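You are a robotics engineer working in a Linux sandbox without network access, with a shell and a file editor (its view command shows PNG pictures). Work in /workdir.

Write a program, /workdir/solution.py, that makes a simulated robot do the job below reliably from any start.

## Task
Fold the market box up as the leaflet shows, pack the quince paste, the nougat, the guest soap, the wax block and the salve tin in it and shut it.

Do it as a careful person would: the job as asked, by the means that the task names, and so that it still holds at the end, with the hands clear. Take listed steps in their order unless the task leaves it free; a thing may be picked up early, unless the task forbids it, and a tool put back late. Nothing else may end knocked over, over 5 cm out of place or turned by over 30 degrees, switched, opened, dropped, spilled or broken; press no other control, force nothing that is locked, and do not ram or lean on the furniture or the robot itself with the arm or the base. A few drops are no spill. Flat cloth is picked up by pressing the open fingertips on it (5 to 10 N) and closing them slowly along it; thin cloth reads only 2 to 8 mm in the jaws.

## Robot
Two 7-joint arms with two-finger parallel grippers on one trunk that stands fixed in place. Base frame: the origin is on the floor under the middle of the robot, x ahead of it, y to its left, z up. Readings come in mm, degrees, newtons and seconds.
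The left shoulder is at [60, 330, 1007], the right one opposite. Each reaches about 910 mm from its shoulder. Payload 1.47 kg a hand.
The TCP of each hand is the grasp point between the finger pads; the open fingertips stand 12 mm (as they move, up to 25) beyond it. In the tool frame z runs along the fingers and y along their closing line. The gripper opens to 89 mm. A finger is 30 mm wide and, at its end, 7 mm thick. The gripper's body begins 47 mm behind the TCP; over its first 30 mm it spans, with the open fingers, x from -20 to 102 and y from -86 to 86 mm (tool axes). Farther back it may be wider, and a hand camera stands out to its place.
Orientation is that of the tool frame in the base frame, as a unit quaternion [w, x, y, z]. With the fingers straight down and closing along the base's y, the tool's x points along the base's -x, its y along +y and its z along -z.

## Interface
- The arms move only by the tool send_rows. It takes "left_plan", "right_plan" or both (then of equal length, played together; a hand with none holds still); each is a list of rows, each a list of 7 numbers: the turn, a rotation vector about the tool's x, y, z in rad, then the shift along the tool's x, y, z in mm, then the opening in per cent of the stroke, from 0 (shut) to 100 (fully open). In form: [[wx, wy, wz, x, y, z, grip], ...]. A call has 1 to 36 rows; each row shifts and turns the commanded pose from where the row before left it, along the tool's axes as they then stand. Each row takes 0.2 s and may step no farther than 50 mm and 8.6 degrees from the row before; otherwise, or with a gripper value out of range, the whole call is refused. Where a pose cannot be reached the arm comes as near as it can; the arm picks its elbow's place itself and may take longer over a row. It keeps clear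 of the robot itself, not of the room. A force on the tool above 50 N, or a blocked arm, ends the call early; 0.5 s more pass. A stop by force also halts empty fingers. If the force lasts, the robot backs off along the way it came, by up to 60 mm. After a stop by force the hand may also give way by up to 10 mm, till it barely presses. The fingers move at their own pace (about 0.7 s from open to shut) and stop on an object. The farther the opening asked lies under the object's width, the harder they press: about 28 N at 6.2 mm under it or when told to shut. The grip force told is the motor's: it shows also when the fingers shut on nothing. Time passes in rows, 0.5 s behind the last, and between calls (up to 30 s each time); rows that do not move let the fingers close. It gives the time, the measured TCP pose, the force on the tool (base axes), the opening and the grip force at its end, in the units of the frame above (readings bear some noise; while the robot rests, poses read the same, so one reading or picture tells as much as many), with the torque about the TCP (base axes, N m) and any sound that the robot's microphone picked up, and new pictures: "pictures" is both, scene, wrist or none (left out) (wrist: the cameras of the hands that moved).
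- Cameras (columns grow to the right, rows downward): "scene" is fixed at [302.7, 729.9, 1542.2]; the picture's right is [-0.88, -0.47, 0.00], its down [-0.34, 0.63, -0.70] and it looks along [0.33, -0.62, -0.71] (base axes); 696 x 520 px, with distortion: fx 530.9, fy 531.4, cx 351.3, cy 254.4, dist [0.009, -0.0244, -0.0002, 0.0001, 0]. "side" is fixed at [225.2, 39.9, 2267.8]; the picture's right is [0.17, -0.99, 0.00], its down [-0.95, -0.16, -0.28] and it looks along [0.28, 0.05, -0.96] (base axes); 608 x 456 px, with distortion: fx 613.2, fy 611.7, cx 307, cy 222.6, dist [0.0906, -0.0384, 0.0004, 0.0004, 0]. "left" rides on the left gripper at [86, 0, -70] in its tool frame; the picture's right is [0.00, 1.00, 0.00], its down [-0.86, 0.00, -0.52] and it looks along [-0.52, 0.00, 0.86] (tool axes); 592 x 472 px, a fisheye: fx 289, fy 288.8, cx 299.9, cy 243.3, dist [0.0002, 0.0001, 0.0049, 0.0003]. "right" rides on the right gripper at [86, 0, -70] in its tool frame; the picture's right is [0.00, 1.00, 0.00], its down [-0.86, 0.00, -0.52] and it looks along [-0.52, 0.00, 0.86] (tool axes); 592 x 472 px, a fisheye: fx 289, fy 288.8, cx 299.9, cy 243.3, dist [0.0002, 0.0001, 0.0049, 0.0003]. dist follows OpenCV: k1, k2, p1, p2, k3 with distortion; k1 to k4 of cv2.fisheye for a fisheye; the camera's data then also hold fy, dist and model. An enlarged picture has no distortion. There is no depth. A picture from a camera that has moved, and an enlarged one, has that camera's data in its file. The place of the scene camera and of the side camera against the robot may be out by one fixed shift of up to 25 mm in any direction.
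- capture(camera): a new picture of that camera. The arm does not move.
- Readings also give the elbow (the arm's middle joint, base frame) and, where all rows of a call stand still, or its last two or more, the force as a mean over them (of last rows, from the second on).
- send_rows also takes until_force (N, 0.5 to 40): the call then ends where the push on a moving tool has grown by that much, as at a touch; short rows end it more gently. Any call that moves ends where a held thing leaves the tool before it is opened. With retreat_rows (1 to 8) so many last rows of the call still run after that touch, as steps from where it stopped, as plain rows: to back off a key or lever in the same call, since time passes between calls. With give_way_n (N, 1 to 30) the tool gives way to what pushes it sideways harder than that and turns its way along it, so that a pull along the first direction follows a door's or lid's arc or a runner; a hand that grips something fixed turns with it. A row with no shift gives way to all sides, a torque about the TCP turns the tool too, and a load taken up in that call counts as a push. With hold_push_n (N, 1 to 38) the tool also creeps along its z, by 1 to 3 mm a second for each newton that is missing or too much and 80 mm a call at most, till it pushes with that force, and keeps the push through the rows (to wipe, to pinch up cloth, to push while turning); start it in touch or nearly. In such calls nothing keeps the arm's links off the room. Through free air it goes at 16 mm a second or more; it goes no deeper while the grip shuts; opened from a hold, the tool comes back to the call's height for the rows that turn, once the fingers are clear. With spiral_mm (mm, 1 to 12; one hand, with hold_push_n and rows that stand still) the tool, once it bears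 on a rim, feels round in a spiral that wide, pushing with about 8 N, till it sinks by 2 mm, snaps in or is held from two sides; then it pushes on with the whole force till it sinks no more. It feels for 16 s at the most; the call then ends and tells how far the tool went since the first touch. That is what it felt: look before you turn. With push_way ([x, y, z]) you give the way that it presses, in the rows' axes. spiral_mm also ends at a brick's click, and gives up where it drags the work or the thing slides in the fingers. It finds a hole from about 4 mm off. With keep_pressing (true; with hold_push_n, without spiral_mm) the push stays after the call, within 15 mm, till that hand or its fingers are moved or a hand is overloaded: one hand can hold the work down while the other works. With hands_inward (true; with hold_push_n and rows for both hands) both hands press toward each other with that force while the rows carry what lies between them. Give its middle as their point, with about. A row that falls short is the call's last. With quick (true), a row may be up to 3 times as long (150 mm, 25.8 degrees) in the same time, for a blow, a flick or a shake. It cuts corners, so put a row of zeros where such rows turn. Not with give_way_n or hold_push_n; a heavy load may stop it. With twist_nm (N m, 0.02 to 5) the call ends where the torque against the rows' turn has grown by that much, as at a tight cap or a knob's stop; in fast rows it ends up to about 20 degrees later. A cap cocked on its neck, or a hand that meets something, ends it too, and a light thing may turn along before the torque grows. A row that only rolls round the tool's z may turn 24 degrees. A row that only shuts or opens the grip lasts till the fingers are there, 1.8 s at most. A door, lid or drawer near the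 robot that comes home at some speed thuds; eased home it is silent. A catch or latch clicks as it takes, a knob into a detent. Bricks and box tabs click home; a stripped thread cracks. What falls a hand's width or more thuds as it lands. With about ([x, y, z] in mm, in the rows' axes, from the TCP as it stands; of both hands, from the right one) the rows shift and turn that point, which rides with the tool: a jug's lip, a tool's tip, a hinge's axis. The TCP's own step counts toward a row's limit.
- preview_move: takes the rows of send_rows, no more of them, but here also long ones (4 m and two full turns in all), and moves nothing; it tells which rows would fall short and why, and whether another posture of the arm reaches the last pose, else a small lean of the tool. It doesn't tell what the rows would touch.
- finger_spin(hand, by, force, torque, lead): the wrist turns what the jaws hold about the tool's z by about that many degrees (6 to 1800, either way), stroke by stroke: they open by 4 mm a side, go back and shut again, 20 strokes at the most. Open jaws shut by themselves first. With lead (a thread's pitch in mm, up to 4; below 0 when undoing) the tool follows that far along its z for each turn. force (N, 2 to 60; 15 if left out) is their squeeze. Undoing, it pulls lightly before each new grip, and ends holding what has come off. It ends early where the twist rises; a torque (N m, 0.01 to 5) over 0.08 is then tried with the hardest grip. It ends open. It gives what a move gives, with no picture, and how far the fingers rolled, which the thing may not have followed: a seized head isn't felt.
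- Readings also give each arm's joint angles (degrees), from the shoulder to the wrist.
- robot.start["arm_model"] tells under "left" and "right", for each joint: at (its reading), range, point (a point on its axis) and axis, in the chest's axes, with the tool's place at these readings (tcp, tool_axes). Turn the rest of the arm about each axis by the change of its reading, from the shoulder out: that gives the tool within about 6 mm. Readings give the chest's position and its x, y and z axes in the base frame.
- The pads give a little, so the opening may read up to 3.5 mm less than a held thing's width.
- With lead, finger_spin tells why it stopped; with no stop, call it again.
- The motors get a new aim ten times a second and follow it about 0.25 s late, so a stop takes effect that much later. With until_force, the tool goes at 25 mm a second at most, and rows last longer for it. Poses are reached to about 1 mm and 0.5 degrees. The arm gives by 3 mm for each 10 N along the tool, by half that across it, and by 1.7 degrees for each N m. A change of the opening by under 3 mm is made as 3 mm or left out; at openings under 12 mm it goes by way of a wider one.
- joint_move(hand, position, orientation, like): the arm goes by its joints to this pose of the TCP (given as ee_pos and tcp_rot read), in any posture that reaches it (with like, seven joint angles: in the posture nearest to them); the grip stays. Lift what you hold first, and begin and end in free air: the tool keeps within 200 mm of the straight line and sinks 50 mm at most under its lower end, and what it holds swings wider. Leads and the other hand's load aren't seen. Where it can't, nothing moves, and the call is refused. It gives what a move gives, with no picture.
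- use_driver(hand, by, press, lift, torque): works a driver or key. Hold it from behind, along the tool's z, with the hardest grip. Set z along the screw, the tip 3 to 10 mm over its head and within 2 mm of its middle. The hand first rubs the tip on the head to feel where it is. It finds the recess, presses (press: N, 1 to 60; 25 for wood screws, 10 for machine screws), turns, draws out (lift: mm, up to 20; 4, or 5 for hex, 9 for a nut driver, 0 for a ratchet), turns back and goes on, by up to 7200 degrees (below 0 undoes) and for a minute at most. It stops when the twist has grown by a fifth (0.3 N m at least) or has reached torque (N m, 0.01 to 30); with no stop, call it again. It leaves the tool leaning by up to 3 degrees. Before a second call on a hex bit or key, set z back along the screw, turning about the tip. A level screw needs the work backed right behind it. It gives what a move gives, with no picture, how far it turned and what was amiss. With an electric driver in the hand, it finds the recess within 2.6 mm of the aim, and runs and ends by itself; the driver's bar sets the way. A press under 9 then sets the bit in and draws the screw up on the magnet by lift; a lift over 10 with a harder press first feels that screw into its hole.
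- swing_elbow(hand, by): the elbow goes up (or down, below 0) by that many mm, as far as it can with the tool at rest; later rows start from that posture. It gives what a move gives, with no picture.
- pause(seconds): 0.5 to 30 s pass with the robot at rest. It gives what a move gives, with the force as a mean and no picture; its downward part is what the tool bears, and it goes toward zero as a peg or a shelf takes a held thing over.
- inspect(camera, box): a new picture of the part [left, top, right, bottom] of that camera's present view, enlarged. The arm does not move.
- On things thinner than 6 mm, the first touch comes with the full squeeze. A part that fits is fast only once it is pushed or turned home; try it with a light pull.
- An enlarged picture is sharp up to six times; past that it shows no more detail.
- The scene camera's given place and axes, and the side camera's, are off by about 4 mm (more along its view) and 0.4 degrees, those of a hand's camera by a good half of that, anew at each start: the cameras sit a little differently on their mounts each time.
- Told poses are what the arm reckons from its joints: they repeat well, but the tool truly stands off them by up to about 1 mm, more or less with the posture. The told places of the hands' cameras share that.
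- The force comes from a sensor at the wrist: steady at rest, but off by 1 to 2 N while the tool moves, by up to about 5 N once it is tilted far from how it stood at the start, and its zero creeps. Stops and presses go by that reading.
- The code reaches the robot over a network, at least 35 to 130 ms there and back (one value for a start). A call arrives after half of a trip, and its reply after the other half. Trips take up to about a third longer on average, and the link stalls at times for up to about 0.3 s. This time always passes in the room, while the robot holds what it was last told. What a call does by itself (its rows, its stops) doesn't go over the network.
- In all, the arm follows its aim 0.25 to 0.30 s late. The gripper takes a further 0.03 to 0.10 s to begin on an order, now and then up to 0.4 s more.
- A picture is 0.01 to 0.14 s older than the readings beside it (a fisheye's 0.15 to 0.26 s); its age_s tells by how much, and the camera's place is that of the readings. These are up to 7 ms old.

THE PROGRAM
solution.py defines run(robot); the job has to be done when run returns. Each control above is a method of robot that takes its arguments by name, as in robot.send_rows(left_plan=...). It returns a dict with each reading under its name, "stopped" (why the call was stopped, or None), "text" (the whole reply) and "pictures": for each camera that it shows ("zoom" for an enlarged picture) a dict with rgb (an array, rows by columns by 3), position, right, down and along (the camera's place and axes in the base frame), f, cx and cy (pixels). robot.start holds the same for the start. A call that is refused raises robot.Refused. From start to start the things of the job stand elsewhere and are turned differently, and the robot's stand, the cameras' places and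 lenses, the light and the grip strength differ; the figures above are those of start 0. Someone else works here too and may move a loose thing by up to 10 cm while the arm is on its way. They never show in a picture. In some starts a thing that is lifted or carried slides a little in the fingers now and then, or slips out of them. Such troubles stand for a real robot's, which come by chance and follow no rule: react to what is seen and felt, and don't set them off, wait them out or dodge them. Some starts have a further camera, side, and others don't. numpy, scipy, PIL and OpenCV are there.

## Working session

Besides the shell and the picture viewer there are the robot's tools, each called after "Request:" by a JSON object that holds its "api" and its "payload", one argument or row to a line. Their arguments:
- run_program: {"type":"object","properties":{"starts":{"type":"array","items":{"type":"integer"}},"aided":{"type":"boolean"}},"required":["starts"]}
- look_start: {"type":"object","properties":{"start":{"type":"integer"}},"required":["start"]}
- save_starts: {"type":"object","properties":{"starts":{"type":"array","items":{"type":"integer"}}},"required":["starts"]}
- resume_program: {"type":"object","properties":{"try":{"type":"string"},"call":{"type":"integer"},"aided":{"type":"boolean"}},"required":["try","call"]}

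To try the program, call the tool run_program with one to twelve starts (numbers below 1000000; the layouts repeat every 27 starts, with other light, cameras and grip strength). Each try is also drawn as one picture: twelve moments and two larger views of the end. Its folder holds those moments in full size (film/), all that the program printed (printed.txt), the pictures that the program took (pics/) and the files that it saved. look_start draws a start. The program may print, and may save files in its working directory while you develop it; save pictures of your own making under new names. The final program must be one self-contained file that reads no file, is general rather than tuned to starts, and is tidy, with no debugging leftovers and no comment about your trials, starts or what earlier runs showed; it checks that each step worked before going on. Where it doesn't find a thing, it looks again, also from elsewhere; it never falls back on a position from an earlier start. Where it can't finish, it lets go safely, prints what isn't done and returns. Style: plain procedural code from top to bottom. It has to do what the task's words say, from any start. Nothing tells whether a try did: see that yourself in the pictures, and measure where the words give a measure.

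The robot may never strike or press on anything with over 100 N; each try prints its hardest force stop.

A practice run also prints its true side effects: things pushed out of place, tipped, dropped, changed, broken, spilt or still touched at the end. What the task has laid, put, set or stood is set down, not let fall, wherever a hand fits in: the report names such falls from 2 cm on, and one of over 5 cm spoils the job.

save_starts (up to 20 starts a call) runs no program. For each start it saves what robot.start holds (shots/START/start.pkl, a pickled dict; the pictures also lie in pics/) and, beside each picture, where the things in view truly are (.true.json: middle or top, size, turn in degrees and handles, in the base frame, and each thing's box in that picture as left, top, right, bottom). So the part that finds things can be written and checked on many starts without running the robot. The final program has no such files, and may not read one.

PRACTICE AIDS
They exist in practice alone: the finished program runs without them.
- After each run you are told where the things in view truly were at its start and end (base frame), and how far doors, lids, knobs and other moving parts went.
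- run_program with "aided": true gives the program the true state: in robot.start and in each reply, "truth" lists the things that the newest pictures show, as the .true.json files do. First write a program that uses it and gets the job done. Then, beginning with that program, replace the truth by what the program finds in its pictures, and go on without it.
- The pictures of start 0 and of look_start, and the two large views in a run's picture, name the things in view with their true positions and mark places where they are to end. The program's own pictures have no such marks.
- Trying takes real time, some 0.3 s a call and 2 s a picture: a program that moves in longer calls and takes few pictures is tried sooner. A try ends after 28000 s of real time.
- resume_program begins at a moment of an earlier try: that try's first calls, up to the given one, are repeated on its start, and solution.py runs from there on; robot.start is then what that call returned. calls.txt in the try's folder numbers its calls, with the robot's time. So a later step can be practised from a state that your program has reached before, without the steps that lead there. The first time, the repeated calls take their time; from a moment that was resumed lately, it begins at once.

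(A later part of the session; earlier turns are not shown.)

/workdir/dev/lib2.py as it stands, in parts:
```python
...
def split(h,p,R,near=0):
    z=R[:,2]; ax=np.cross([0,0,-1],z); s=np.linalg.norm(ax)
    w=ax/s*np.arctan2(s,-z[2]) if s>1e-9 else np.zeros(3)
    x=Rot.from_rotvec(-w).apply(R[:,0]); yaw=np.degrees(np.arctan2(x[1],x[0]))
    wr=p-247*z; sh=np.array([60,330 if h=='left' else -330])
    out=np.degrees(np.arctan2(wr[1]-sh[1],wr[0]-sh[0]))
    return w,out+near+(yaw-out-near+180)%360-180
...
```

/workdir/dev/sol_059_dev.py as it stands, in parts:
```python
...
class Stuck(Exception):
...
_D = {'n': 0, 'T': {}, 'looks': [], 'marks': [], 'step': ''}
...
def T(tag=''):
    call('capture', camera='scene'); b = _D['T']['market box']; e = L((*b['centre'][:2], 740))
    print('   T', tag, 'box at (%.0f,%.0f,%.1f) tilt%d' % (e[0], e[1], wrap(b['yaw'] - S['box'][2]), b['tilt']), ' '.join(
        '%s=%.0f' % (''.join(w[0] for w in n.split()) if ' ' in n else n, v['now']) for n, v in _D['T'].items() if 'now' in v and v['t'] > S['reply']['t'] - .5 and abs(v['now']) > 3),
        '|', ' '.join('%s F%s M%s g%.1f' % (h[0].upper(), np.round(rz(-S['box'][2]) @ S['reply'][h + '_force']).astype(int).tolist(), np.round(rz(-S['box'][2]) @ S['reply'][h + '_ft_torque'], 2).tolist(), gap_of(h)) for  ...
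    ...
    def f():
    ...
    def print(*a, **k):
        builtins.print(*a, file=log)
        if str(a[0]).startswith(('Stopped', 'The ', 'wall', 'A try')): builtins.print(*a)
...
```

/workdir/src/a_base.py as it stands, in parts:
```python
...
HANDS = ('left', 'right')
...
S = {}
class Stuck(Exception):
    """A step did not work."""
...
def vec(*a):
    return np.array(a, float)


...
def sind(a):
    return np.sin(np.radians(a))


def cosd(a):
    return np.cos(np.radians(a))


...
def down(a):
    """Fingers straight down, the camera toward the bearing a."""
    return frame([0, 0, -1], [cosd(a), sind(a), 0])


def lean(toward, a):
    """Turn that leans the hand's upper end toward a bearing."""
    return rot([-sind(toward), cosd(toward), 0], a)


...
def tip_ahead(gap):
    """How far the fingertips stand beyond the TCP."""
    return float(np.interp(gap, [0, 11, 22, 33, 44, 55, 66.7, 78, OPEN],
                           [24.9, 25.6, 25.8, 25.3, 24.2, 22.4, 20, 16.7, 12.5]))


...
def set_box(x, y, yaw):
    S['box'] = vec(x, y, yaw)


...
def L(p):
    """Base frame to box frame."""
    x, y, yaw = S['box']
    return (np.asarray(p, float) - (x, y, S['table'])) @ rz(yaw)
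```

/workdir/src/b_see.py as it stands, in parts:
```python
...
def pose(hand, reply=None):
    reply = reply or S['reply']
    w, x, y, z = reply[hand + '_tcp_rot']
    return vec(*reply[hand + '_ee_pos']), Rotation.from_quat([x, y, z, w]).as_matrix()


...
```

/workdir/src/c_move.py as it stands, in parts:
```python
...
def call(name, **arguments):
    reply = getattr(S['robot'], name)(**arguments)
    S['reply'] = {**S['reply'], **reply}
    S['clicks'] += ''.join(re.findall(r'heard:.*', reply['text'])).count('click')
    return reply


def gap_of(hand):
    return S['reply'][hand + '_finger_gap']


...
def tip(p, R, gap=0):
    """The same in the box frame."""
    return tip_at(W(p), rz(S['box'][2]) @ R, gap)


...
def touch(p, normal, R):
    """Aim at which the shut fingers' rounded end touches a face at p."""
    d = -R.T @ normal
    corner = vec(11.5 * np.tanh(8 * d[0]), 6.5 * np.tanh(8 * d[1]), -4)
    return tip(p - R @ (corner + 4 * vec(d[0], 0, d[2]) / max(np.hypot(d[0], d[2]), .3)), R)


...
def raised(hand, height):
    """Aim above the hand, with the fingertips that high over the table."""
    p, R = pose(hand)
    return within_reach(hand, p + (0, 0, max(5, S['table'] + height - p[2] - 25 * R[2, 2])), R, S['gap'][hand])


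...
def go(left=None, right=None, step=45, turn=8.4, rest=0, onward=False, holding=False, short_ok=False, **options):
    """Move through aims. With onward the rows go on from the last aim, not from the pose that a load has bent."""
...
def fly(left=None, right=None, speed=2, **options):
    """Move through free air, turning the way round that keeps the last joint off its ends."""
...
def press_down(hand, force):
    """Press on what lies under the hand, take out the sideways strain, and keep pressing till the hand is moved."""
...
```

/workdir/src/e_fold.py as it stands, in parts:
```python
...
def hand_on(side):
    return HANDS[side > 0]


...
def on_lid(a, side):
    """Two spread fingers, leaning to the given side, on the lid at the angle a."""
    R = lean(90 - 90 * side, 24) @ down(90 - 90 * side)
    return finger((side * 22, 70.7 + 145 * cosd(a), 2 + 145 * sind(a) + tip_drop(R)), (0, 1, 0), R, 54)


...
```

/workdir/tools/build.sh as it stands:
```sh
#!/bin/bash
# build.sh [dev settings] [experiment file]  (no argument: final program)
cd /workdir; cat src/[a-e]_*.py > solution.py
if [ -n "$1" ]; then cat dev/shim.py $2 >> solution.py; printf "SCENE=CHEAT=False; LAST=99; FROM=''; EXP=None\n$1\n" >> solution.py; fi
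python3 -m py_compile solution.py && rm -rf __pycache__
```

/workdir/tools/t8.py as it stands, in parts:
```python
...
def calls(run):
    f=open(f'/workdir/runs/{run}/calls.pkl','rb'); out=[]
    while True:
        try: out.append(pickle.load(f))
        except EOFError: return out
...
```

```bash
cd /workdir; ls runs/065_start143; head -5 runs/065_start143/calls.txt; grep -n -i "stop\|force" runs/065_start143/calls.txt | head; sed -n 1,380p src/e_fold.py
```

```text
calls.txt
film
film.png
pics
printed.txt
solution.py
1 3.9 s send_rows
2 6.1 s joint_move
3 7.3 s joint_move
4 7.7 s capture
5 7.8 s capture


# ---------------------------------------------------------------- folding the tray

def hand_on(side):
    return HANDS[side > 0]


def overhang(x=0):
    """The box frame's y at which the table ends, for the box frame's x."""
    p = W((x, 0, 0))
    return edge_x(p[1]) - p[0]


def ready(side):
    """The way to where a hand waits, over its side of the box."""
    return [raised(hand_on(side), 100), tip((side * 160, 0, 150), down(90))]


def hold_base(side):
    hand = hand_on(side)
    R = lean(90 - 90 * side, 15) @ down(90 - 90 * side)
    fly(**{hand: [raised(hand, 90), tip((25 * side, 25, 80), R)], other(hand): ready(-side)})
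    unwind(other(hand))
    go(**{hand: tip((25 * side, 25, tip_drop(R) + 4.8), R)})
    press_down(hand, 20)


def side_up(side):
    """Get under a side wall where it overhangs, and bend it well over so that it stays up."""
    hand, out = hand_on(side), 90 - 90 * side
    hold_base(-side)
    entry = min(-52, overhang(side * 135) - 19)

    def R(a):
        return lean(out, np.interp(a, [60, 150], [35, 5])) @ down(np.interp(a, [40, 110], [180 - out, 90]))

    def under(x, z):
        return tip(vec(side * x, entry, z) - R(0)[:, 0] * 14, R(0))

    def arc(a):
        along, normal = vec(side * cosd(a), 0, sind(a)), vec(side * sind(a), 0, -cosd(a))
        return touch(vec(side * 86.3, np.interp(a, [50, 110], [entry, 5]), 1) + 36 * along + normal, normal, R(a))

    fly(**{hand: under(175, 80)})
    go(**{hand: [under(150, -14), under(128, -14), under(126, -2), under(121, 10)]
          + [arc(a) for a in (*range(40, 144, 12), 144)]}, step=30, rest=1)
    go(**{hand: [arc(a) for a in (124, 104, 110)] + [tip((side * 115, 0, 80), R(150))]}, onward=True)
    return bent(look(hand), hand + ' side', 70, 15)


def pinch_wall(hand, p, R, thickness, lean_out=0):
    """Grip a wall from above; its top may lean out along the box's x."""
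    go(**{hand: [tip(np.add(p, (lean_out, 0, z)), R, 45) for z in (55, 15)] + [tip(p, R, 32)]}, step=25)
    go(**{hand: tip(p, R)}, rest=2)
    if abs(gap_of(hand) - thickness) > 1.5:
        raise Stuck('a wall of the box is not in the grip')


def hold_side(side):
    """Hold a side wall upright."""
    hand = hand_on(side)
    if not holds(hand):
        fly(**{hand: [raised(hand, 72), tip((side * 92, 25, 75), down(90), 45)]})
        pinch_wall(hand, (side * 86.3, 25, 14), down(90), 2.3, side * 6)
    S['angles'][hand + ' side'] = 90


def ear_in(side, end):
    """Sweep an ear round with one finger and pinch it against its side wall."""
    hand, R = hand_on(side), down(90)

    def sweep(x, y, z=11):
        return finger((side * x, end * y, z), (-side, 0, 0), R, 62)

    def pinch(gap, z=14, y=36):
        return tip((side * (87.5 - gap / 2), end * y, z), R, gap)

    hold_side(-side)
    let_go(hand)
    fly(**{hand: sweep(128, 104, 75)})
    go(**{hand: [sweep(128, 104, 25), sweep(109, 106, 24), sweep(100, 108), sweep(66, 100)]}, step=35)
    go(**{hand: [sweep(53, 80), sweep(50, 55)] + [pinch(gap) for gap in (36, 26, 18, 12)]}, rest=1, onward=True)
    go(**{hand: [pinch(26), pinch(26, y=-12), pinch(26, 70, -12)]})
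    return bent(look(hand), hand + (' back ear' if end > 0 else ' front ear'), 88, 20)


def fold_sides():
    for side in (-1, 1):
        persist('a side wall does not stay up', side_up, side)


def fold_ears():
    for side in (-1, 1):
        for end in (-1, 1):
            persist('an ear does not stay in', ear_in, side, end)


def flank_on(p, along, R, side, depth):
    """Where the fingertip is when the side of the shut fingers bears on a card's edge at p, depth from their end."""
    normal = unit(np.cross(R[:, 2], along))
    normal *= np.sign(normal @ side)
    d = R.T @ normal
    return p - normal - R @ (15.5 * np.tanh(4 * d[0]), 10 * np.tanh(2 * d[1]), -depth)


def scoop(a, aside=0):
    """The right fingers under the side edge of the front wall, which stands at the angle a."""
    late = np.interp(a, [45, 84], [0, 1])
    R = lean(-20 * late, 48 - 10 * late) @ down(70 * late)
    along = vec(0, -cosd(a), sind(a))
    p = vec(83 + aside, -70.7, .9) + np.interp(a, [10, 55, 80], [58, 85, 98]) * along
    return tip(flank_on(p, along, R, vec(0, sind(a), cosd(a)), 34), R)


def roll(b):
    """One finger pushes the inner wall over by the angle b while the other comes to back the front wall."""
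    skew = np.interp(b, [0, 40, 60, 68, 75, 90, 145], [20, 2, 12, 15, 30, 55, 90])
    across_jaws, normal = vec(cosd(skew), -sind(skew), 0), vec(0, cosd(b), -sind(b))
    spare = np.interp(b, [0, 38, 60, 68, 75, 90, 100, 110, 140], [30, 20, -2, -1, 5, 4, -1, -2, 0])
    r, rim = np.interp(b, [100, 150], [36, 46]), min(b, 90)
    p = vec(np.interp(b, [40, 70, 95, 145], [42, 34, 34, 52]),
            -70.7 + 5.7 * sind(rim) + r * sind(b), 51.3 + 5.7 * cosd(rim) + r * cosd(b))
    tilt = 20
    for _ in range(3):
        R = lean(-skew, tilt) @ down(90 - skew)
        d = R.T @ normal
        pusher = p - normal * (.9 + 11.5 * abs(d[0]) + 3.3 * abs(d[1]) + 4 * (np.hypot(d[0], d[2]) - d[2]))
        to_corner = vec(86.3, -71.3, 0) - pusher
        span = to_corner @ across_jaws + spare
        if b > 60:
            span -= max(0, to_corner @ (sind(skew), cosd(skew), 0) - 15.5) * cosd(skew) / sind(skew)
        tilt = np.clip(np.degrees(np.arctan2(pusher[2] - 34, span)), 0, 35)
    return finger(pusher, -across_jaws, R, np.clip(span / cosd(tilt) - 3.3, 8, 88))


def squeeze_front():
    """Squeeze the doubled front wall and draw its tabs down to their slots. Gives whether it had closed up."""
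    def at(z, gap):
        return tip((48, -67.8, z), down(0), gap)

    go(right=at(15, 0), rest=2, onward=True)
    thickness = gap_of('right')
    go(right=at(12.5, 0), rest=1, onward=True)
    go(right=[at(12, 13), at(11, 13)], rest=1, onward=True)
    go(right=[at(11, 30), at(11, 30), at(90, 30)], onward=True)
    return 6 < thickness < 10.5


def front_over():
    """Raise the front wall, roll the inner wall over the ears and squeeze the two together."""
    hold_side(-1)
    fly(right=ready(1))
    unwind('right')
    fly(right=tip_at(W((150, -130, 70)), scoop(0)[1]))
    S['angles'].update(front=47, rim=45, inner=25)
    go(right=[scoop(-8, 55)] + [scoop(a) for a in (-8, 0, 15, 30)])
    go(right=[scoop(a) for a in (40, 50, 60, 68, 76, 84)], step=30, onward=True)
    go(right=roll(-6), step=15, onward=True)
    free = vec(*S['reply']['right_force'])
    for first, last in ((0, 37.5), (37.5, 60), (60, 82.5), (82.5, 105), (105, 120), (120, 150)):
        go(right=[roll(b) for b in np.arange(first + 7.5, last + 1, 7.5)], step=30, onward=True)
        if np.linalg.norm(S['reply']['right_force'] - free) > 14:
            go(right=here('right', (0, 0, 10), 80), rest=1)
            return False
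    R = down(0)
    go(right=[tip((48, -71.8 + gap / 2, z), R, gap) for gap, z in ((25, 9), (22, 9), (19, 10), (16, 11.5), (13, 13))],
       onward=True)
    if not squeeze_front():
        return False
    S['angles'].update({'front': 90, 'rim': 85, 'inner': 95, 'left side': 90, 'right side': 90},
                       **{name: 90 for name in PANELS if 'ear' in name})
    return locate(look('right'))


def tabs_home():
    """Press on the front wall's rim till the inner wall's two tabs have clicked into their slots."""
    R = lean(-45, 12) @ down(0)
    hold_side(-1)
    for again in (False, True):
        if again:
            fly(right=tip((48, -66, 80), down(0), 34))
            go(right=tip((48, -66, 15), down(0), 34), step=25)
            squeeze_front()
        fly(right=tip((40, -68, 80), R))
        go(right=tip((30, -68, 62), R), rest=1)
        go(right=tip((30, -68, 44), R), step=4, until_force=15)
        go(right=tip((50, -75, 90), R))
        if S['clicks'] > 1:
            break
    return locate(look('right')) and S['clicks'] > 0


def fold_front():
    S['clicks'] = 0
    persist('the inner wall does not go down', front_over)
    persist("the inner wall's tabs do not click home", tabs_home)


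# ---------------------------------------------------------------- folding the lid

def lid_edge(a, aside=0):
    """The right fingers under the edge of the lid's wing, with the back wall at the angle a."""
    R, along = lean(0, 42) @ down(180), vec(0, cosd(a), sind(a))
    p = flank_on(vec(125 + aside, 70.7, .9) + 125 * along, along, R, vec(0, -sind(a), cosd(a)), 22)
    return tip(p + R[:, 2] * max(0, 2.5 + tip_drop(R) - p[2]) / R[2, 2], R)


def fork(a, bend, gap, x=54):
    """The right fingers round the flap from the side, with the back wall at the angle a."""
    along = vec(0, cosd(a + bend), sind(a + bend))
    return tip(vec(x, 70.7 + 183 * cosd(a), .9 + 183 * sind(a)) + 22 * along, frame((-1, 0, 0), along), gap)


TRAY_GRIP = vec(-86.3, 0, 24), down(-90)


def hold_tray():
    """Hold the tray by its left wall, with the right hand waiting beside the lid."""
    grip, R = TRAY_GRIP
    if not holds('left'):
        fly(left=tip(grip + (0, 0, 55), R, 45), right=[raised('right', 120), tip_at(W((180, 190, 70)), lid_edge(0)[1])])
        if not locate(look(*HANDS)):
            raise Stuck('the tray is not where it was folded')
        pinch_wall('left', grip, R, 2.3)


def slide_tray(*box):
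    set_box(*box)
    go(left=tip(*TRAY_GRIP), step=15)


def back_up():
    """Tip the tray to get under the lid, and raise the lid with the back wall."""
    hold_tray()
    grip, R = TRAY_GRIP
    pivot = vec(0, max(-70.7, overhang()), 0)
    tipped = rot((1, 0, 0), np.degrees(44 / (195 - pivot[1])))
    go(left=tip(pivot + tipped @ (grip - pivot), tipped @ R), turn=4)
    go(right=[lid_edge(14, 40), lid_edge(14)], step=30)
    go(left=tip(grip - (0, 0, 1), R), turn=4)
    go(right=[lid_edge(a) for a in range(20, 98, 11)], step=30)
    go(right=[lid_edge(a) for a in (80, 65, 50, 35, 25)], step=35)
    go(right=here('right', (45, 0, 30)))
    views = from_above('right')
    return bent(views, 'back', 31, 10) and locate(views, 'back')


def fold_back():
    let_go('left')
    persist('the back wall does not stay up', back_up)


def flap_in():
    """Take the flap between the right fingers and twist it over."""
    hold_tray()
    x, y, yaw = S['box']
    slide_tray(min(x, max(490, edge_x(y) - 32)), y, yaw)
    rest = S['angles']['back']
    fly(right=[tip_at(W((170, 190, 150)), lid_edge(0)[1]), fork(rest, 0, 50, 150)])
    go(right=[fork(rest, 0, 50), fork(34, 0, 20), fork(38, 0, 5)], rest=2)
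    go(right=[fork(38, bend, 5) for bend in range(8, 100, 8)], short_ok=True)
    go(right=[fork(34, 70, 20), fork(rest, 50, 40), fork(rest, 50, 40, 150)])
    go(right=tip_at(W((170, 190, 150)), lid_edge(0)[1]))
    slide_tray(work_x(y), y, yaw)
    return bent(from_above('right'), 'flap', 45, 20)


def fold_flap():
    persist("the lid's flap does not stay in", flap_in)
    let_go('left')


def on_lid(a, side):
    """Two spread fingers, leaning to the given side, on the lid at the angle a."""
    R = lean(90 - 90 * side, 24) @ down(90 - 90 * side)
    return finger((side * 22, 70.7 + 145 * cosd(a), 2 + 145 * sind(a) + tip_drop(R)), (0, 1, 0), R, 54)


def tray_down(side):
    """The tray tips up while the lid is held flat: press it back onto the table."""
    hand, R = hand_on(side), lean(90 - 90 * side, 18) @ down(90 - 90 * side)
    way = [raised(hand, 110), tip((side * 15, 30, 110), R)]
    for a in (40, 30, 20, 10, 3):
        along, normal = vec(0, -cosd(a), sind(a)), vec(0, sind(a), cosd(a))
        way.append(touch(vec(side * 15, 70.7, .9) + 65 * along + normal, normal, R))
    go(**{hand: way})


def wing_in(side):
    """With a fingertip under a wing, the other hand presses the lid flat; the wing is then laid over onto it."""
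    hand, helper, out = hand_on(side), hand_on(-side), 90 - 90 * side

    def R(a):
        return lean(out, np.interp(a, [60, 150], [40, 14])) @ down(np.interp(a, [50, 120], [180 - out, 90]))

    def arc(a):
        along, normal = vec(side * cosd(a), 0, sind(a)), vec(side * sind(a), 0, -cosd(a))
        return touch(vec(side * 82, 195, 1) + 33 * along + normal, normal, R(a))

    fly(**{hand: [raised(hand, 130), tip((side * 170, 195, 130), R(0)), tip((side * 160, 195, 45), R(0))],
           helper: [raised(helper, 130), on_lid(55, -side)]})
    go(**{hand: [tip((side * x, 195, 12), R(0)) for x in (152, 108)]})
    go(**{helper: [on_lid(a, -side) for a in np.linspace(40, 0, 7)]}, step=20)
    press_down(helper, 22)
    go(**{hand: [arc(a) for a in range(50, 171, 12)]}, step=30)
    go(**{hand: here(hand, (0, 0, -20))}, step=4, until_force=15)
    go(**{hand: [arc(a) for a in (160, 140, 120, 100)] + [tip((side * 120, 195, 90), R(150))]})
    go(**{helper: [raised(helper, 70), tip_at(W((-side * 170, 150, 130)), on_lid(0, -side)[1])]})
    tray_down(side)
    S['angles'].update({'back': 29, hand + ' wing': 92})
    return bent(overview(*HANDS), hand + ' wing', 92, 22)


def fold_wings():
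    for side in (1, -1):
        persist('a wing of the lid does not stay in', wing_in, side)


# ---------------------------------------------------------------- moving and shutting the box

def carry_box(poses):
    """Slide the box by its front wall through the poses that still lie ahead of it."""
    R, p = down(0), vec(0, -67.8, 24.5)
    for _ in range(2):
        fly(right=[raised('right', 120), tip(p + (0, 0, 55), R, 45)], left=parked('left'))
        if locate(look('right')):
            break
        overview(*HANDS)
    pinch_wall('right', p, R, 8.1)
    corners = np.array([S['box'], *[q for q in poses[:-1] if q[2] > S['box'][2]], poses[-1]])
    way = []
    for q in np.vstack(track(corners, 6)[:, 1:]):
        set_box(*q)
        way.append(tip(p, R))
    go(right=way, step=30, turn=6)
    go(right=tip(p, R, 30), rest=1)
    go(right=tip(p + (0, 0, 65), R, 30))
    if not locate(look('right')):
        overview(*HANDS)
    return np.abs((S['box'] - poses[-1]) * (1, 1, 2)).max() < 20


def set_for_packing():
    y = S['box'][1]
    persist('the box could not be slid back onto the table', carry_box, [(edge_x(y) + 85, y, -90)])


def behind(y, z, tilt):
    """The left fingertips at (y, z) behind the lid."""
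    return finger((0, y, z), (0, -1, 1), lean(90, tilt) @ down(0), 0)


def on_top(a, back=90):
    """The left fingertips on the middle of the lid, which is open by the angle a."""
    normal, s = vec(0, sind(a), cosd(a)), 66 + a / 12
    p = vec(0, 70.7 + 50.4 * cosd(back) - s * cosd(a), .9 + 50.4 * sind(back) + s * sind(a))
    return touch(p + .9 * normal, normal, lean(90, np.interp(a, [20, 90], [44, 52])) @ down(0))


def flank(y, z, tilt):
    """The narrow side of the right fingers facing the box's front at (y, z)."""
    R = lean(-90, tilt) @ down(-90)
    return tip(vec(0, y, z) + R[:, 0] * 15.5, R, 40)


def lid_down():
    """Push the back wall up and the lid over, while the right fingers steady the box and then steer the flap in."""
    fly(right=[raised('right', 90), flank(-95, 90, 35)], left=[raised('left', 190), behind(290, 190, 60)])
    go(right=[flank(-85, 40, 35), flank(-68, 40, 35)], left=[behind(270, 75, 60), behind(210, 62, 60)])
    go(left=[behind(73.7 + 160 * cosd(a), 160 * sind(a), np.interp(a, [30, 88], [60, 52])) for a in range(30, 89, 8)]
       + [on_top(90)])
    go(left=[on_top(a) for a in (80, 70, 60, 50)] + [on_top(40, 89), on_top(30, 87), on_top(22, 86)])
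    go(right=[flank(-80, 38, 35), flank(-100, 38, 35), flank(-110, 75, 8)])
    S['angles'].update(back=90, lid=66)
    locate(look('right'), 'lid', 'flap')
    go(right=[flank(-88, 75, 8), flank(-82, 68, 8), flank(-70, 61, 6), flank(-58, 58, 4)], step=10)
    go(left=[on_top(a, 86) for a in (17, 12, 9)],
       right=[flank(-58, 57, 4), flank(-58, 56, 4), flank(-60, 56, 4)], step=5)
    go(right=[flank(-75, 58, 10), flank(-110, 80, 20)])
```

```bash
cd /workdir && for s in 143 149 150; do echo == $s; ls runs/065_start$s/pics | grep -v json | sed 's/.png//; s/_left/L/; s/_right/R/' | tr '\n' ' '; echo; done; grep -n "passed its limit" runs/*/log.txt | cut -c1-260
```

```text
== 143
000L 000R 000_scene 000_side 005L 006R 008L 009R 012R 023R 028L 029R 037L 038R 043L 044R 046L 047R 052L 053R 063L 064R 068L 069R 076L 077R 081L 082R 089L 090R 094L 095R 103L 104R 106L 107R 110L 111R 121L 133R 143L 150L 161R 167R 188R 193R 197L 198R 211R 221R 239L 240R 251L 252R 266L 267R 269R 276R 278R 284R 290R 292R 298R 304R 307L 313L 319L 322L 329L 335L 338R 347R 349R 356R 361R 363R 365R 372R 378R 384L 385R 
== 149
000L 000R 000_scene 000_side 004L 005R 007L 008R 014L 015R 024L 025R 030L 031R 039L 040R 044L 045R 053L 054R 057L 058R 060L 061R 072L 084R 095L 102L 114R 121R 141R 147R 151L 152R 165R 175R 194L 195R 206L 207R 222L 223R 225R 231R 233R 240R 245R 248R 255R 261R 264L 273L 275L 282L 287L 290L 297L 302L 304R 313R 316R 322R 327R 329R 331R 338R 344R 351L 352R 
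== 150
000L 000R 000_scene 000_side 005L 006R 008L 009R 014L 015R 025L 026R 030L 031R 039L 040R 045L 046R 054L 055R 058L 059R 061L 062R 073L 092R 102L 109L 121R 128R 148R 153R 158L 159R 172R 182R 199L 200R 215L 216R 218R 225R 228R 235R 240R 243R 253R 255R 262R 267R 270L 277L 282L 284L 291L 296L 299R 309R 311R 317R 323R 325R 327R 333R 340R 346L 347R 
runs/038_start0/log.txt:23:#24 40s guide_blank L[-124,140,-1] F[0,0,0] g0.0 R[-71,-207,-1] F[0,0,1] g0.0 stops so far: 1, the hardest at 50 N | stopped in row 12 (right hand): the force on the tool passed its limit at 50 N (the readings are from after the stop
runs/038_start0/log.txt:33:<run_path>.Stuck: stopped in row 12 (right hand): the force on the tool passed its limit at 50 N (the readings are from after the stop); the commanded pose is now the measured one
runs/038_start0/log.txt:34:Stopped: stopped in row 12 (right hand): the force on the tool passed its limit at 50 N (the readings are from after the stop); the commanded pose is now the measured one. Not done: bringing the blank to the table's edge, folding up 
runs/038_start11/log.txt:35:#50 85s guide_blank L[-86,215,0] F[-1,-1,4] g0.0 R[-31,-133,2] F[-1,0,2] g0.0 stops so far: 1, the hardest at 50 N | stopped in row 13 (left hand): the force on the tool passed its limit at 50 N (the readings are from after the stop
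runs/038_start11/log.txt:45:<run_path>.Stuck: stopped in row 13 (left hand): the force on the tool passed its limit at 50 N (the readings are from after the stop); the commanded pose is now the measured one
runs/038_start11/log.txt:46:Stopped: stopped in row 13 (left hand): the force on the tool passed its limit at 50 N (the readings are from after the stop); the commanded pose is now the measured one. Not done: bringing the blank to the table's edge, folding up 
runs/039_start0/log.txt:23:#24 41s guide_blank L[-125,151,-1] F[0,0,1] g0.0 R[-69,-205,0] F[0,0,0] g0.0 stops so far: 1, the hardest at 50 N | stopped in row 14 (right hand): the force on the tool passed its limit at 50 N (the readings are from after the stop)
runs/039_start0/log.txt:33:<run_path>.Stuck: stopped in row 14 (right hand): the force on the tool passed its limit at 50 N (the readings are from after the stop); the commanded pose is now the measured one
runs/039_start0/log.txt:34:Stopped: stopped in row 14 (right hand): the force on the tool passed its limit at 50 N (the readings are from after the stop); the commanded pose is now the measured one. Not done: bringing the blank to the table's edge, folding up 
runs/039_start2/log.txt:20:#23 44s guide_blank L[65,-169,2] F[1,-1,5] g0.0 R[84,187,0] F[1,0,2] g0.0 stops so far: 1, the hardest at 50 N | stopped in row 18 (right hand): the force on the tool passed its limit at 50 N (the readings are from after the stop); t
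runs/039_start2/log.txt:30:<run_path>.Stuck: stopped in row 18 (right hand): the force on the tool passed its limit at 50 N (the readings are from after the stop); the commanded pose is now the measured one
runs/039_start2/log.txt:31:Stopped: stopped in row 18 (right hand): the force on the tool passed its limit at 50 N (the readings are from after the stop); the commanded pose is now the measured one. Not done: bringing the blank to the table's edge, folding up 
runs/040_start0/log.txt:120:#148 240s ear_in R[72,-43,19] F[1,0,2] g28.3 stops so far: 1, the hardest at 50 N | stopped in row 12 (left hand): the force on the tool passed its limit at 50 N (the readings are from after the stop); the commande
runs/040_start0/log.txt:132:<run_path>.Stuck: stopped in row 12 (left hand): the force on the tool passed its limit at 50 N (the readings are from after the stop); the commanded pose is now the measured one
runs/040_start0/log.txt:133:Stopped: stopped in row 12 (left hand): the force on the tool passed its limit at 50 N (the readings are from after the stop); the commanded pose is now the measured one. Not done: folding in the ears, folding and locking the front 
runs/040_start12/log.txt:158:#185 285s fold_front R[64,-50,69] F[1,-1,-1] g66.4 stops so far: 1, the hardest at 50 N | stopped in row 10 (left hand): the force on the tool passed its limit at 50 N (the readings are from after the stop); the commande
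runs/040_start12/log.txt:168:<run_path>.Stuck: stopped in row 10 (left hand): the force on the tool passed its limit at 50 N (the readings are from after the stop); the commanded pose is now the measured one
runs/040_start12/log.txt:169:Stopped: stopped in row 10 (left hand): the force on the tool passed its limit at 50 N (the readings are from after the stop); the commanded pose is now the measured one. Not done: folding and locking the front wall, folding up the
runs/040_start2/log.txt:72:#90 162s brace R[73,25,13] F[7,-4,7] g44.4 stops so far: 1, the hardest at 50 N | stopped in row 3 (left hand): the force on the tool passed its limit at 50 N (the readings are from after the stop) (hand on the o
runs/040_start2/log.txt:82:<run_path>.Stuck: stopped in row 3 (left hand): the force on the tool passed its limit at 50 N (the readings are from after the stop) (hand on the other arm); the commanded pose is now the measured one
runs/040_start2/log.txt:83:Stopped: stopped in row 3 (left hand): the force on the tool passed its limit at 50 N (the readings are from after the stop) (hand on the other arm); the commanded pose is now the measured one. Not done: folding in the ears, folding 
runs/041_start11/log.txt:67:#93 157s side_up R[163,-79,-26] F[2,-3,3] g0.0 stops so far: 1, the hardest at 50 N | stopped in row 6 (right hand): the force on the tool passed its limit at 50 N (the readings are from after the stop); the commande
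runs/041_start11/log.txt:79:<run_path>.Stuck: stopped in row 6 (right hand): the force on the tool passed its limit at 50 N (the readings are from after the stop); the commanded pose is now the measured one
runs/041_start11/log.txt:80:Stopped: stopped in row 6 (right hand): the force on the tool passed its limit at 50 N (the readings are from after the stop); the commanded pose is now the measured one. Not done: folding up the side walls, folding in the ears, fol
runs/041_start5/log.txt:53:#71 124s side_up R[168,-80,-4] F[-2,-2,4] g0.0 stops so far: 1, the hardest at 50 N | stopped in row 5 (right hand): the force on the tool passed its limit at 50 N (the readings are from after the stop); the commande
runs/041_start5/log.txt:65:<run_path>.Stuck: stopped in row 5 (right hand): the force on the tool passed its limit at 50 N (the readings are from after the stop); the commanded pose is now the measured one
runs/041_start5/log.txt:66:Stopped: stopped in row 5 (right hand): the force on the tool passed its limit at 50 N (the readings are from after the stop); the commanded pose is now the measured one. Not done: folding up the side walls, folding in the ears, fold
runs/043_start0/log.txt:109:#129 215s fold_front R[59,-66,28] F[0,-3,2] g29.9 stops so far: 1, the hardest at 52 N | stopped in row 9 (right hand): the force on the tool passed its limit at 52 N (the readings are from after the stop); the commande
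runs/043_start0/log.txt:119:<run_path>.Stuck: stopped in row 9 (right hand): the force on the tool passed its limit at 52 N (the readings are from after the stop); the commanded pose is now the measured one
runs/043_start0/log.txt:120:Stopped: stopped in row 9 (right hand): the force on the tool passed its limit at 52 N (the readings are from after the stop); the commanded pose is now the measured one. Not done: folding and locking the front wall, folding up the 
runs/043_start4/log.txt:33:#43 82s side_up R[150,-67,-34] F[1,-3,5] g0.0 stops so far: 1, the hardest at 50 N | stopped in row 6 (right hand): the force on the tool passed its limit at 50 N (the readings are from after the stop); the commande
runs/043_start4/log.txt:45:<run_path>.Stuck: stopped in row 6 (right hand): the force on the tool passed its limit at 50 N (the readings are from after the stop); the commanded pose is now the measured one
runs/043_start4/log.txt:46:Stopped: stopped in row 6 (right hand): the force on the tool passed its limit at 50 N (the readings are from after the stop); the commanded pose is now the measured one. Not done: folding up the side walls, folding in the ears, fold
runs/044_start0/log.txt:22:#137 212s front_x R[72,-59,19] F[4,2,4] g34.0 stops so far: 1, the hardest at 54 N | stopped in row 2 (right hand): the force on the tool passed its limit at 54 N (the readings are from after the stop); the commande
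runs/044_start0/log.txt:32:<run_path>.Stuck: stopped in row 2 (right hand): the force on the tool passed its limit at 54 N (the readings are from after the stop); the commanded pose is now the measured one
runs/044_start0/log.txt:33:Stopped: stopped in row 2 (right hand): the force on the tool passed its limit at 54 N (the readings are from after the stop); the commanded pose is now the measured one. Not done: experiment, folding up the back wall, folding the li
runs/048_start9/log.txt:141:#148 240s tabs_home R[39,-68,49] F[2,2,0] g2.6 stops so far: 1, the hardest at 51 N | stopped in row 6 (right hand): the force on the tool passed its limit at 51 N (the readings are from after the stop); the commande
runs/048_start9/log.txt:150:<run_path>.Stuck: stopped in row 6 (right hand): the force on the tool passed its limit at 51 N (the readings are from after the stop); the commanded pose is now the measured one
runs/048_start9/log.txt:151:Stopped: stopped in row 6 (right hand): the force on the tool passed its limit at 51 N (the readings are from after the stop); the commanded pose is now the measured one. Not done: folding and locking the front wall, folding up the 
runs/051_start4/log.txt:51:#57 101s side_up L[-171,-187,8] F[0,-1,2] g0.0 J7=-164 stops so far: 1, the hardest at 50 N | stopped in row 4 (left hand): the force on the tool passed its limit at 50 N (the readings are from after the stop)
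runs/051_start4/log.txt:52:A try was broken off: stopped in row 4 (left hand): the force on the tool passed its limit at 50 N (the readings are from after the stop); the commanded pose is now the measured one.
runs/051_start4/log.txt:62:#70 118s side_up L[-172,-188,8] F[0,0,2] g0.0 J7=-161 stops so far: 2, the hardest at 50 N | stopped in row 4 (left hand): the force on the tool passed its limit at 50 N (the readings are from after the stop)
runs/051_start4/log.txt:63:A try was broken off: stopped in row 4 (left hand): the force on the tool passed its limit at 50 N (the readings are from after the stop); the commanded pose is now the measured one.
runs/052_start13/log.txt:188:#195 317s wing_in L[-104,195,23] F[-1,0,0] g0.0 stops so far: 1, the hardest at 50 N | stopped in row 7 (right hand): the force on the tool passed its limit at 50 N (the readings are from after the stop); the commande
runs/052_start13/log.txt:189:A try was broken off: stopped in row 7 (right hand): the force on the tool passed its limit at 50 N (the readings are from after the stop); the commanded pose is now the measured one.
```

```bash
cd /workdir && sed -n 165,215p runs/052_start13/log.txt | cut -c1-200; sed -n 238,256p runs/065_start143/calls.txt | tr '\n' ';'; echo; sed -n 193,210p runs/065_start149/calls.txt | tr '\n' ';'; echo;  sed -n 198,217p runs/065_start150/calls.txt | tr '\n' ';'
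```

```text
#172 272s let_go L[-86,1,72] F[0,0,0] g32.0 
==== STEP 7 fold_wings after call 172  wall 927
#173 276s wing_in L[-22,124,125] F[0,0,1] g54.1 R[161,194,45] F[0,1,0] g0.0 
#174 277s wing_in R[111,196,12] F[1,2,0] g0.0 
#175 280s wing_in L[-21,187,15] F[-1,-3,11] g54.7 
#176 281s press_down L[-21,188,10] F[-2,-4,17] g55.8 
#177 282s press_down L[-21,188,9] F[-2,-5,21] g56.1 
#178 286s wing_in R[45,195,11] F[0,0,2] g0.0 
#179 288s wing_in R[46,196,8] F[0,0,3] g0.0 stopped in row 5 (right hand): touch
#180 291s wing_in R[120,195,89] F[0,0,0] g0.0 
#181 293s wing_in L[-171,145,116] F[0,0,0] g0.0 
#182 298s tray_down R[3,8,10] F[0,1,0] g0.0 
#183 299s from_above L[-100,80,250] F[-1,0,0] g0.0 R[100,79,250] F[0,0,0] g0.0 
#184 301s unwind 
#185 302s unwind 
   fit @overview L23 0.77 [471.1, 92.5, -92.0] z739.8 moved [-1.5, 7.0, -2.6] err(-0.5,0.1,-0.0) tilt0 
   fit @bent L23 0.77 [471.1, 92.5, -92.0] z739.8 moved [-0.0, 0.0, -0.0] err(-0.5,0.1,-0.0) tilt0 
   scan L23 right wing 76 true 93.3
#189 307s wing_in L[-160,196,47] F[-1,0,1] g0.0 R[22,123,126] F[0,1,0] g54.4 
#191 310s wing_in L[-110,195,12] F[-1,0,0] g0.0 
#192 313s wing_in R[20,187,17] F[1,-2,12] g55.8 
#193 314s press_down R[19,188,11] F[2,-4,15] g55.8 
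#194 315s press_down R[19,188,11] F[3,-5,20] g56.4 
#195 317s wing_in L[-104,195,23] F[-1,0,0] g0.0 stops so far: 1, the hardest at 50 N | stopped in row 7 (right hand): the force on the tool passed its limit at 50 N (the readings are from after the st
A try was broken off: stopped in row 7 (right hand): the force on the tool passed its limit at 50 N (the readings are from after the stop); the commanded pose is now the measured one.
#196 318s let_go R[20,190,72] F[0,1,-1] g53.7 stops so far: 1, the hardest at 50 N
#197 320s let_go L[-105,195,72] F[-1,0,0] g0.0 stops so far: 1, the hardest at 50 N
#198 322s from_above L[-101,80,249] F[-1,0,0] g0.0 R[101,81,250] F[0,0,0] g53.7 stops so far: 1, the hardest at 50 N
   fit @overview L24 0.60 [470.2, 88.5, -95.5] z739.8 moved [-0.9, -4.0, -3.5] err(-1.5,0.0,1.5) tilt0 lw=42/0
   fit @overview L24 0.71 [469.7, 87.6, -96.9] z739.8 moved [-1.4, -4.9, -4.8] err(-0.5,-0.3,0.1) tilt0 lw=42/0
#202 328s wing_in L[-159,197,49] F[-1,1,2] g0.0 R[22,123,126] F[0,0,-1] g53.7 stops so far: 1, the hardest at 50 N
#204 331s wing_in L[-109,195,12] F[-1,0,0] g0.0 stops so far: 1, the hardest at 50 N
#205 333s wing_in R[22,186,9] F[0,0,3] g54.1 stops so far: 1, the hardest at 50 N
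#206 334s press_down R[21,187,8] F[5,-5,19] g56.1 stops so far: 1, the hardest at 50 N
#207 335s press_down R[21,187,8] F[4,-5,21] g56.1 stops so far: 1, the hardest at 50 N
#208 340s wing_in L[-46,196,11] F[0,0,3] g0.0 stops so far: 1, the hardest at 50 N
#209 341s wing_in L[-47,196,7] F[0,1,2] g0.0 stops so far: 1, the hardest at 50 N | stopped in row 4 (left hand): touch
#210 344s wing_in L[-122,194,88] F[-1,0,0] g0.0 stops so far: 1, the hardest at 50 N
#211 346s wing_in R[171,146,114] F[0,1,0] g0.0 stops so far: 1, the hardest at 50 N
#212 351s tray_down L[-2,9,8] F[0,0,0] g0.0 stops so far: 1, the hardest at 50 N
#213 353s from_above L[-100,80,250] F[0,0,0] g0.0 R[99,80,249] F[0,0,0] g0.0 stops so far: 1, the hardest at 50 N
   fit @overview L25 0.75 [469.1, 86.7, -96.5] z739.8 moved [-0.6, -0.9, 0.3] err(-0.7,-0.0,0.5) tilt0 
   fit @bent L25 0.75 [469.1, 86.7, -96.5] z739.8 moved [-0.0, -0.0, 0.0] err(-0.7,-0.0,0.5) tilt0 
   scan L25 left wing 96 true 92.5
==== STEP 8 set_for_packing after call 216  wall 1132
#217 357s carry_box L[-271,-71,240] F[-1,0,0] g0.0 R[2,-67,79] F[0,0,0] g45.2 stops so far: 1, the hardest at 50 N
   fit @carry_box L26 0.74 [469.2, 85.2, -96.7] z739.8 moved [0.1, -1.5, -0.2] err(0.8,0.3,0.3) tilt0 
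#220 360s pinch_wall R[0,-67,25] F[0,0,0] g32.0 stops so far: 1, the hardest at 50 N
#221 361s pinch_wall R[0,-68,24] F[0,1,2] g8.2 stops so far: 1, the hardest at 50 N
#222 363s carry_box R[1,-68,24] F[0,-1,3] g8.2 stops so far: 1, the hardest at 50 N
#223 364s carry_box R[-2,-68,24] F[0,0,0] g29.9 stops so far: 1, the hardest at 50 N
238 397.4 s capture;239 400.4 s send_rows;240 400.8 s capture;241 401.9 s send_rows;242 403.2 s send_rows;243 404.5 s send_rows;244 406.2 s send_rows;245 410.1 s send_rows;246 410.4 s capture;247 411.4 s send_rows;248 414.8 s send_rows;249 416.0 s send_rows;250 417.1 s send_rows;251 417.5 s capture;252 420.5 s send_rows;253 420.9 s capture;254 421.9 s send_rows;255 423.3 s send_rows;256 424.6 s send_rows;
193 348.9 s send_rows;194 349.9 s send_rows;195 350.9 s send_rows;196 351.2 s capture;197 354.0 s send_rows;198 354.4 s capture;199 356.2 s send_rows;200 357.6 s send_rows;201 358.4 s send_rows;202 359.6 s send_rows;203 364.2 s send_rows;204 364.5 s capture;205 365.6 s send_rows;206 368.9 s send_rows;207 370.1 s send_rows;208 371.5 s send_rows;209 371.9 s capture;210 375.5 s send_rows;
198 358.1 s send_rows;199 361.6 s send_rows;200 362.9 s send_rows;201 364.3 s send_rows;202 364.7 s capture;203 367.4 s send_rows;204 368.8 s pause;205 369.2 s capture;206 370.5 s send_rows;207 372.0 s send_rows;208 373.4 s send_rows;209 375.3 s send_rows;210 377.1 s send_rows;211 378.7 s send_rows;212 380.0 s send_rows;213 381.1 s send_rows;214 381.5 s capture;215 383.7 s send_rows;216 384.1 s capture;217 385.3 s send_rows;
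```

```bash
cd /workdir && cat > tools/cm.py <<'E'
import sys,os,re
d='runs/'+sys.argv[1]; a,b=int(sys.argv[2]),int(sys.argv[3])
pics=sorted(f[:-4] for f in os.listdir(d+'/pics') if f.endswith('png') and not f.startswith('000'))
k=0;out=[];t0=0
for l in open(d+'/calls.txt'):
    w=l.split(); n=int(w[0]); t=float(w[1]); s='%d:%.1f'%(n,t-t0); t0=t
    if w[3]=='capture': s='%d[%s]'%(n,pics[k]); k+=1
    elif w[3]!='send_rows': s+=w[3][0]
    if a<=n<=b: out.append(s)
print(' '.join(out))
E
python3 tools/cm.py 065_start143 190 235; python3 tools/cm.py 065_start149 150 195;  python3 tools/cm.py 065_start150 155 190
```

```text
190:1.0 191:4.6 192:1.7 193:2.2 194:1.2 195:1.0 196:3.9 197:1.6 198:3.6 199:1.8 200:4.2 201:1.7 202:1.5j 203:2.0j 204[239_left] 205[240_right] 206:4.6 207:1.0 208:2.2 209:1.1 210:1.0 211:1.7 212:1.1 213:1.2 214:2.8 215[251_left] 216[252_right] 217:4.5 218:1.2p 219:1.8 220:2.2 221:1.1 222:1.0 223:4.0 224:1.5 225:2.8 226:1.9 227:5.0 228:2.3 229[266_left] 230[267_right] 231:2.9 232[269_right] 233:1.6 234:1.2 235:1.8
150:1.8 151:2.2 152:1.2 153:1.0 154:4.0 155:1.6 156:3.6 157:2.6 158:5.0 159:1.6 160:1.6j 161:1.2j 162[194_left] 163[195_right] 164:5.4 165:1.8 166:2.2 167:1.2 168:1.0 169:1.9 170:1.1 171:1.8 172:2.8 173[206_left] 174[207_right] 175:4.7 176:1.3p 177:1.8 178:2.2 179:1.4 180:1.0 181:4.0 182:1.5 183:3.6 184:2.6 185:5.1 186:2.5 187[222_left] 188[223_right] 189:3.2 190[225_right] 191:2.2 192:1.2 193:1.8 194:1.0 195:1.0
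155:2.3 156:1.4 157:1.0 158:4.2 159:1.6 160:2.9 161:2.8 162:4.2 163:1.8 164:1.3j 165[199_left] 166[200_right] 167:5.4 168:1.9 169:2.3 170:1.3 171:1.1 172:4.1 173:1.5 174:3.8 175:2.1 176:5.1 177:1.9 178:1.9j 179[215_left] 180[216_right] 181:3.2 182[218_right] 183:2.3 184:1.3 185:2.1 186:1.0 187:1.2 188[225_right] 189:4.3 190:1.4p
```

```bash
cd /workdir && cat > dev/x4.py <<'E'
def setup():
    S['aim'] = {}; S['gap'] = {'left': 54, 'right': 0}
    S['mount'] = {h: np.zeros(6) for h in HANDS}; S['table'] = 739.8
    call('capture', camera='scene'); b = _D['T']['market box']
    set_box(b['centre'][0] + DX, b['centre'][1] + DY, b['yaw'])
    S['angles'].update({'back': 29, 'right wing': 92, 'left wing': 0, 'lid': 0, 'flap': 45})
    T('start')
def wing_probe(side):
    hand, helper, out = hand_on(side), hand_on(-side), 90 - 90 * side
    def R(a):
        return lean(out, np.interp(a, [60, 150], [40, 14])) @ down(np.interp(a, [50, 120], [180 - out, 90]))
    def arc(a):
        along, normal = vec(side * cosd(a), 0, sind(a)), vec(side * sind(a), 0, -cosd(a))
        return touch(vec(side * 82, 195, 1) + 33 * along + normal, normal, R(a))
    def show(tag):
        T(tag); p, Rr = pose(helper); print('      helper', np.round(L(p + Rr[:, 2] * tip_ahead(gap_of(helper))), 1))
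    fly(**{hand: [raised(hand, 130), tip((side * 170, 195, 130), R(0)), tip((side * 160, 195, 45), R(0))],
           helper: [raised(helper, 130), on_lid(55, -side)]})
    go(**{hand: [tip((side * x, 195, 12), R(0)) for x in (152, 108)]})
    go(**{helper: [on_lid(a, -side) for a in np.linspace(40, 0, 7)]}, step=20)
    show('flat')
    press_down(helper, 22)
    show('pressed')
    if SPLIT:
        for a in range(50, 171, 12):
            go(**{hand: arc(a)}, step=30, onward=True); show('a=%d' % a)
    else:
        try: go(**{hand: [arc(a) for a in range(50, 171, 12)]}, step=30)
        finally: show('arc')
def exp():
    setup()
    wing_probe(-1)
    raise Stuck('end')
def withdraw(): pass
E
tools/build.sh "SCENE=True; FROM='054_start30'; EXP=(7, exp); DX=DY=0; SPLIT=False" dev/x4.py
```

```text
(no output)
```

Request:
{"api": "resume_program", "payload": {
  "try": "065_start143",
  "call": 205,
  "aided": true
}}

```text
start 143: the program ran to its end; ended at 355 s after 12 calls; force stops 0; side effects: market box lid is still touched; market box left dust is still touched; picture: runs/066_start143/film.png
truly, at the start (base frame, mm): market box middle [675.0, 152.0, 741.0], turned 41.0 degrees; quince paste middle [539.0, -154.0, 750.0], turned -1.0 degrees; market box inside top [674.0, 153.0, 742.0], turned 41.0 degrees; nougat middle [671.0, -293.0, 750.0], turned -161.0 degrees; guest soap middle [830.0, -161.0, 750.0], turned 70.0 degrees; wax block middle [555.0, 451.0, 750.0], turned -24.0 degrees; salve tin middle [670.0, 522.0, 750.0], turned 84.0 degrees; market box left lid wing middle [472.0, 228.0, 741.0], turned to 0.0 degrees (shut 90.0, open 0.0); market box lid middle [551.0, 293.0, 741.0], turned to -0.0 degrees (shut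 90.0, open 0.0); market box lid flap middle [493.0, 358.0, 741.0], turned to 0.0 degrees (shut 90.0, open 0.0); market box left back ear middle [528.0, 150.0, 741.0], turned to 0.0 degrees (shut 90.0, open 0.0); market box back wall middle [611.0, 224.0, 741.0], turned to -0.0 degrees (shut 90.0, open 0.0); market box right lid wing middle [625.0, 362.0, 741.0], turned to 0.0 degrees (shut 90.0, open 0.0); market box right back ear middle [695.0, 297.0, 741.0], turned to 0.0 degrees (shut 90.0, open 0.0); market box left side middle [591.0, 78.0, 741.0], turned to -0.0 degrees (shut 90.0, open 0.0); market box right side middle [758.0, 226.0, 741.0], turned to -0.0 degrees (shut 90.0, open 0.0)
truly, at the end (base frame, mm): market box middle [489.0, 42.0, 775.0], turned -87.0 degrees; quince paste middle [536.0, -200.0, 750.0], turned 20.0 degrees; market box inside top [491.0, 42.0, 776.0], turned -87.0 degrees; nougat middle [671.0, -293.0, 750.0], turned -161.0 degrees; guest soap middle [830.0, -161.0, 750.0], turned 70.0 degrees; wax block middle [555.0, 451.0, 750.0], turned -24.0 degrees; salve tin middle [670.0, 522.0, 750.0], turned 84.0 degrees; market box left lid wing middle [668.0, 115.0, 745.0], turned to 169.4 degrees (shut 90.0, open 0.0); market box lid middle [668.0, 52.0, 741.0], turned to 0.1 degrees (shut 90.0, open 0.0); market box right lid wing middle [675.0, -29.0, 760.0], turned to 92.2 degrees (shut 90.0, open 0.0); market box lid flap middle [749.0, 56.0, 756.0], turned to 45.1 degrees (shut 90.0, open 0.0); market box back wall middle [576.0, 47.0, 741.0], turned to 28.7 degrees (shut 90.0, open 0.0); market box right back ear middle [566.0, -13.0, 764.0], turned to 86.5 degrees (shut 90.0, open 0.0); market box left back ear middle [558.0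, 105.0, 764.0], turned to 89.3 degrees (shut 90.0, open 0.0); market box right side middle [506.0, -44.0, 797.0], turned to 88.9 degrees (shut 90.0, open 0.0); market box left side middle [497.0, 129.0, 798.0], turned to 90.0 degrees (shut 90.0, open 0.0)
truly, parts that move: market box left lid wing turns from 90 (shut) to 0 (open) degrees: 0 at the start, -0.2 to 169.4 on the way, 169.4 at the end; market box lid turns from 90 (shut) to 0 (open) degrees: -0 at the start, -0.6 to 3.6 on the way, 0.1 at the end; market box lid flap turns from 90 (shut) to 0 (open) degrees: 0 at the start, 0 to 94.1 on the way, 45.1 at the end; market box left back ear turns from 90 (shut) to 0 (open) degrees: 0 at the start, -3.7 to 168.5 on the way, 89.3 at the end; market box back wall turns from 90 (shut) to 0 (open) degrees: -0 at the start, -1.8 to 90.5 on the way, 28.7 at the end; market box right lid wing turns from 90 (shut) to 0 (open) degrees: 0 at the start, 0 to 172 on the way, 92.2 at the end; market box right back ear turns from 90 (shut) to 0 (open) degrees: 0 at the start, -5.4 to 169.7 on the way, 86.5 at the end; market box left side turns from 90 (shut) to 0 (open) degrees: -0 at the start, -0 to 137.9 on the way, 90 at the end
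Stopped: end. Not done: experiment, setting the box back on the table, packing the goods, shutting the box.
wall 55 sim 355
```

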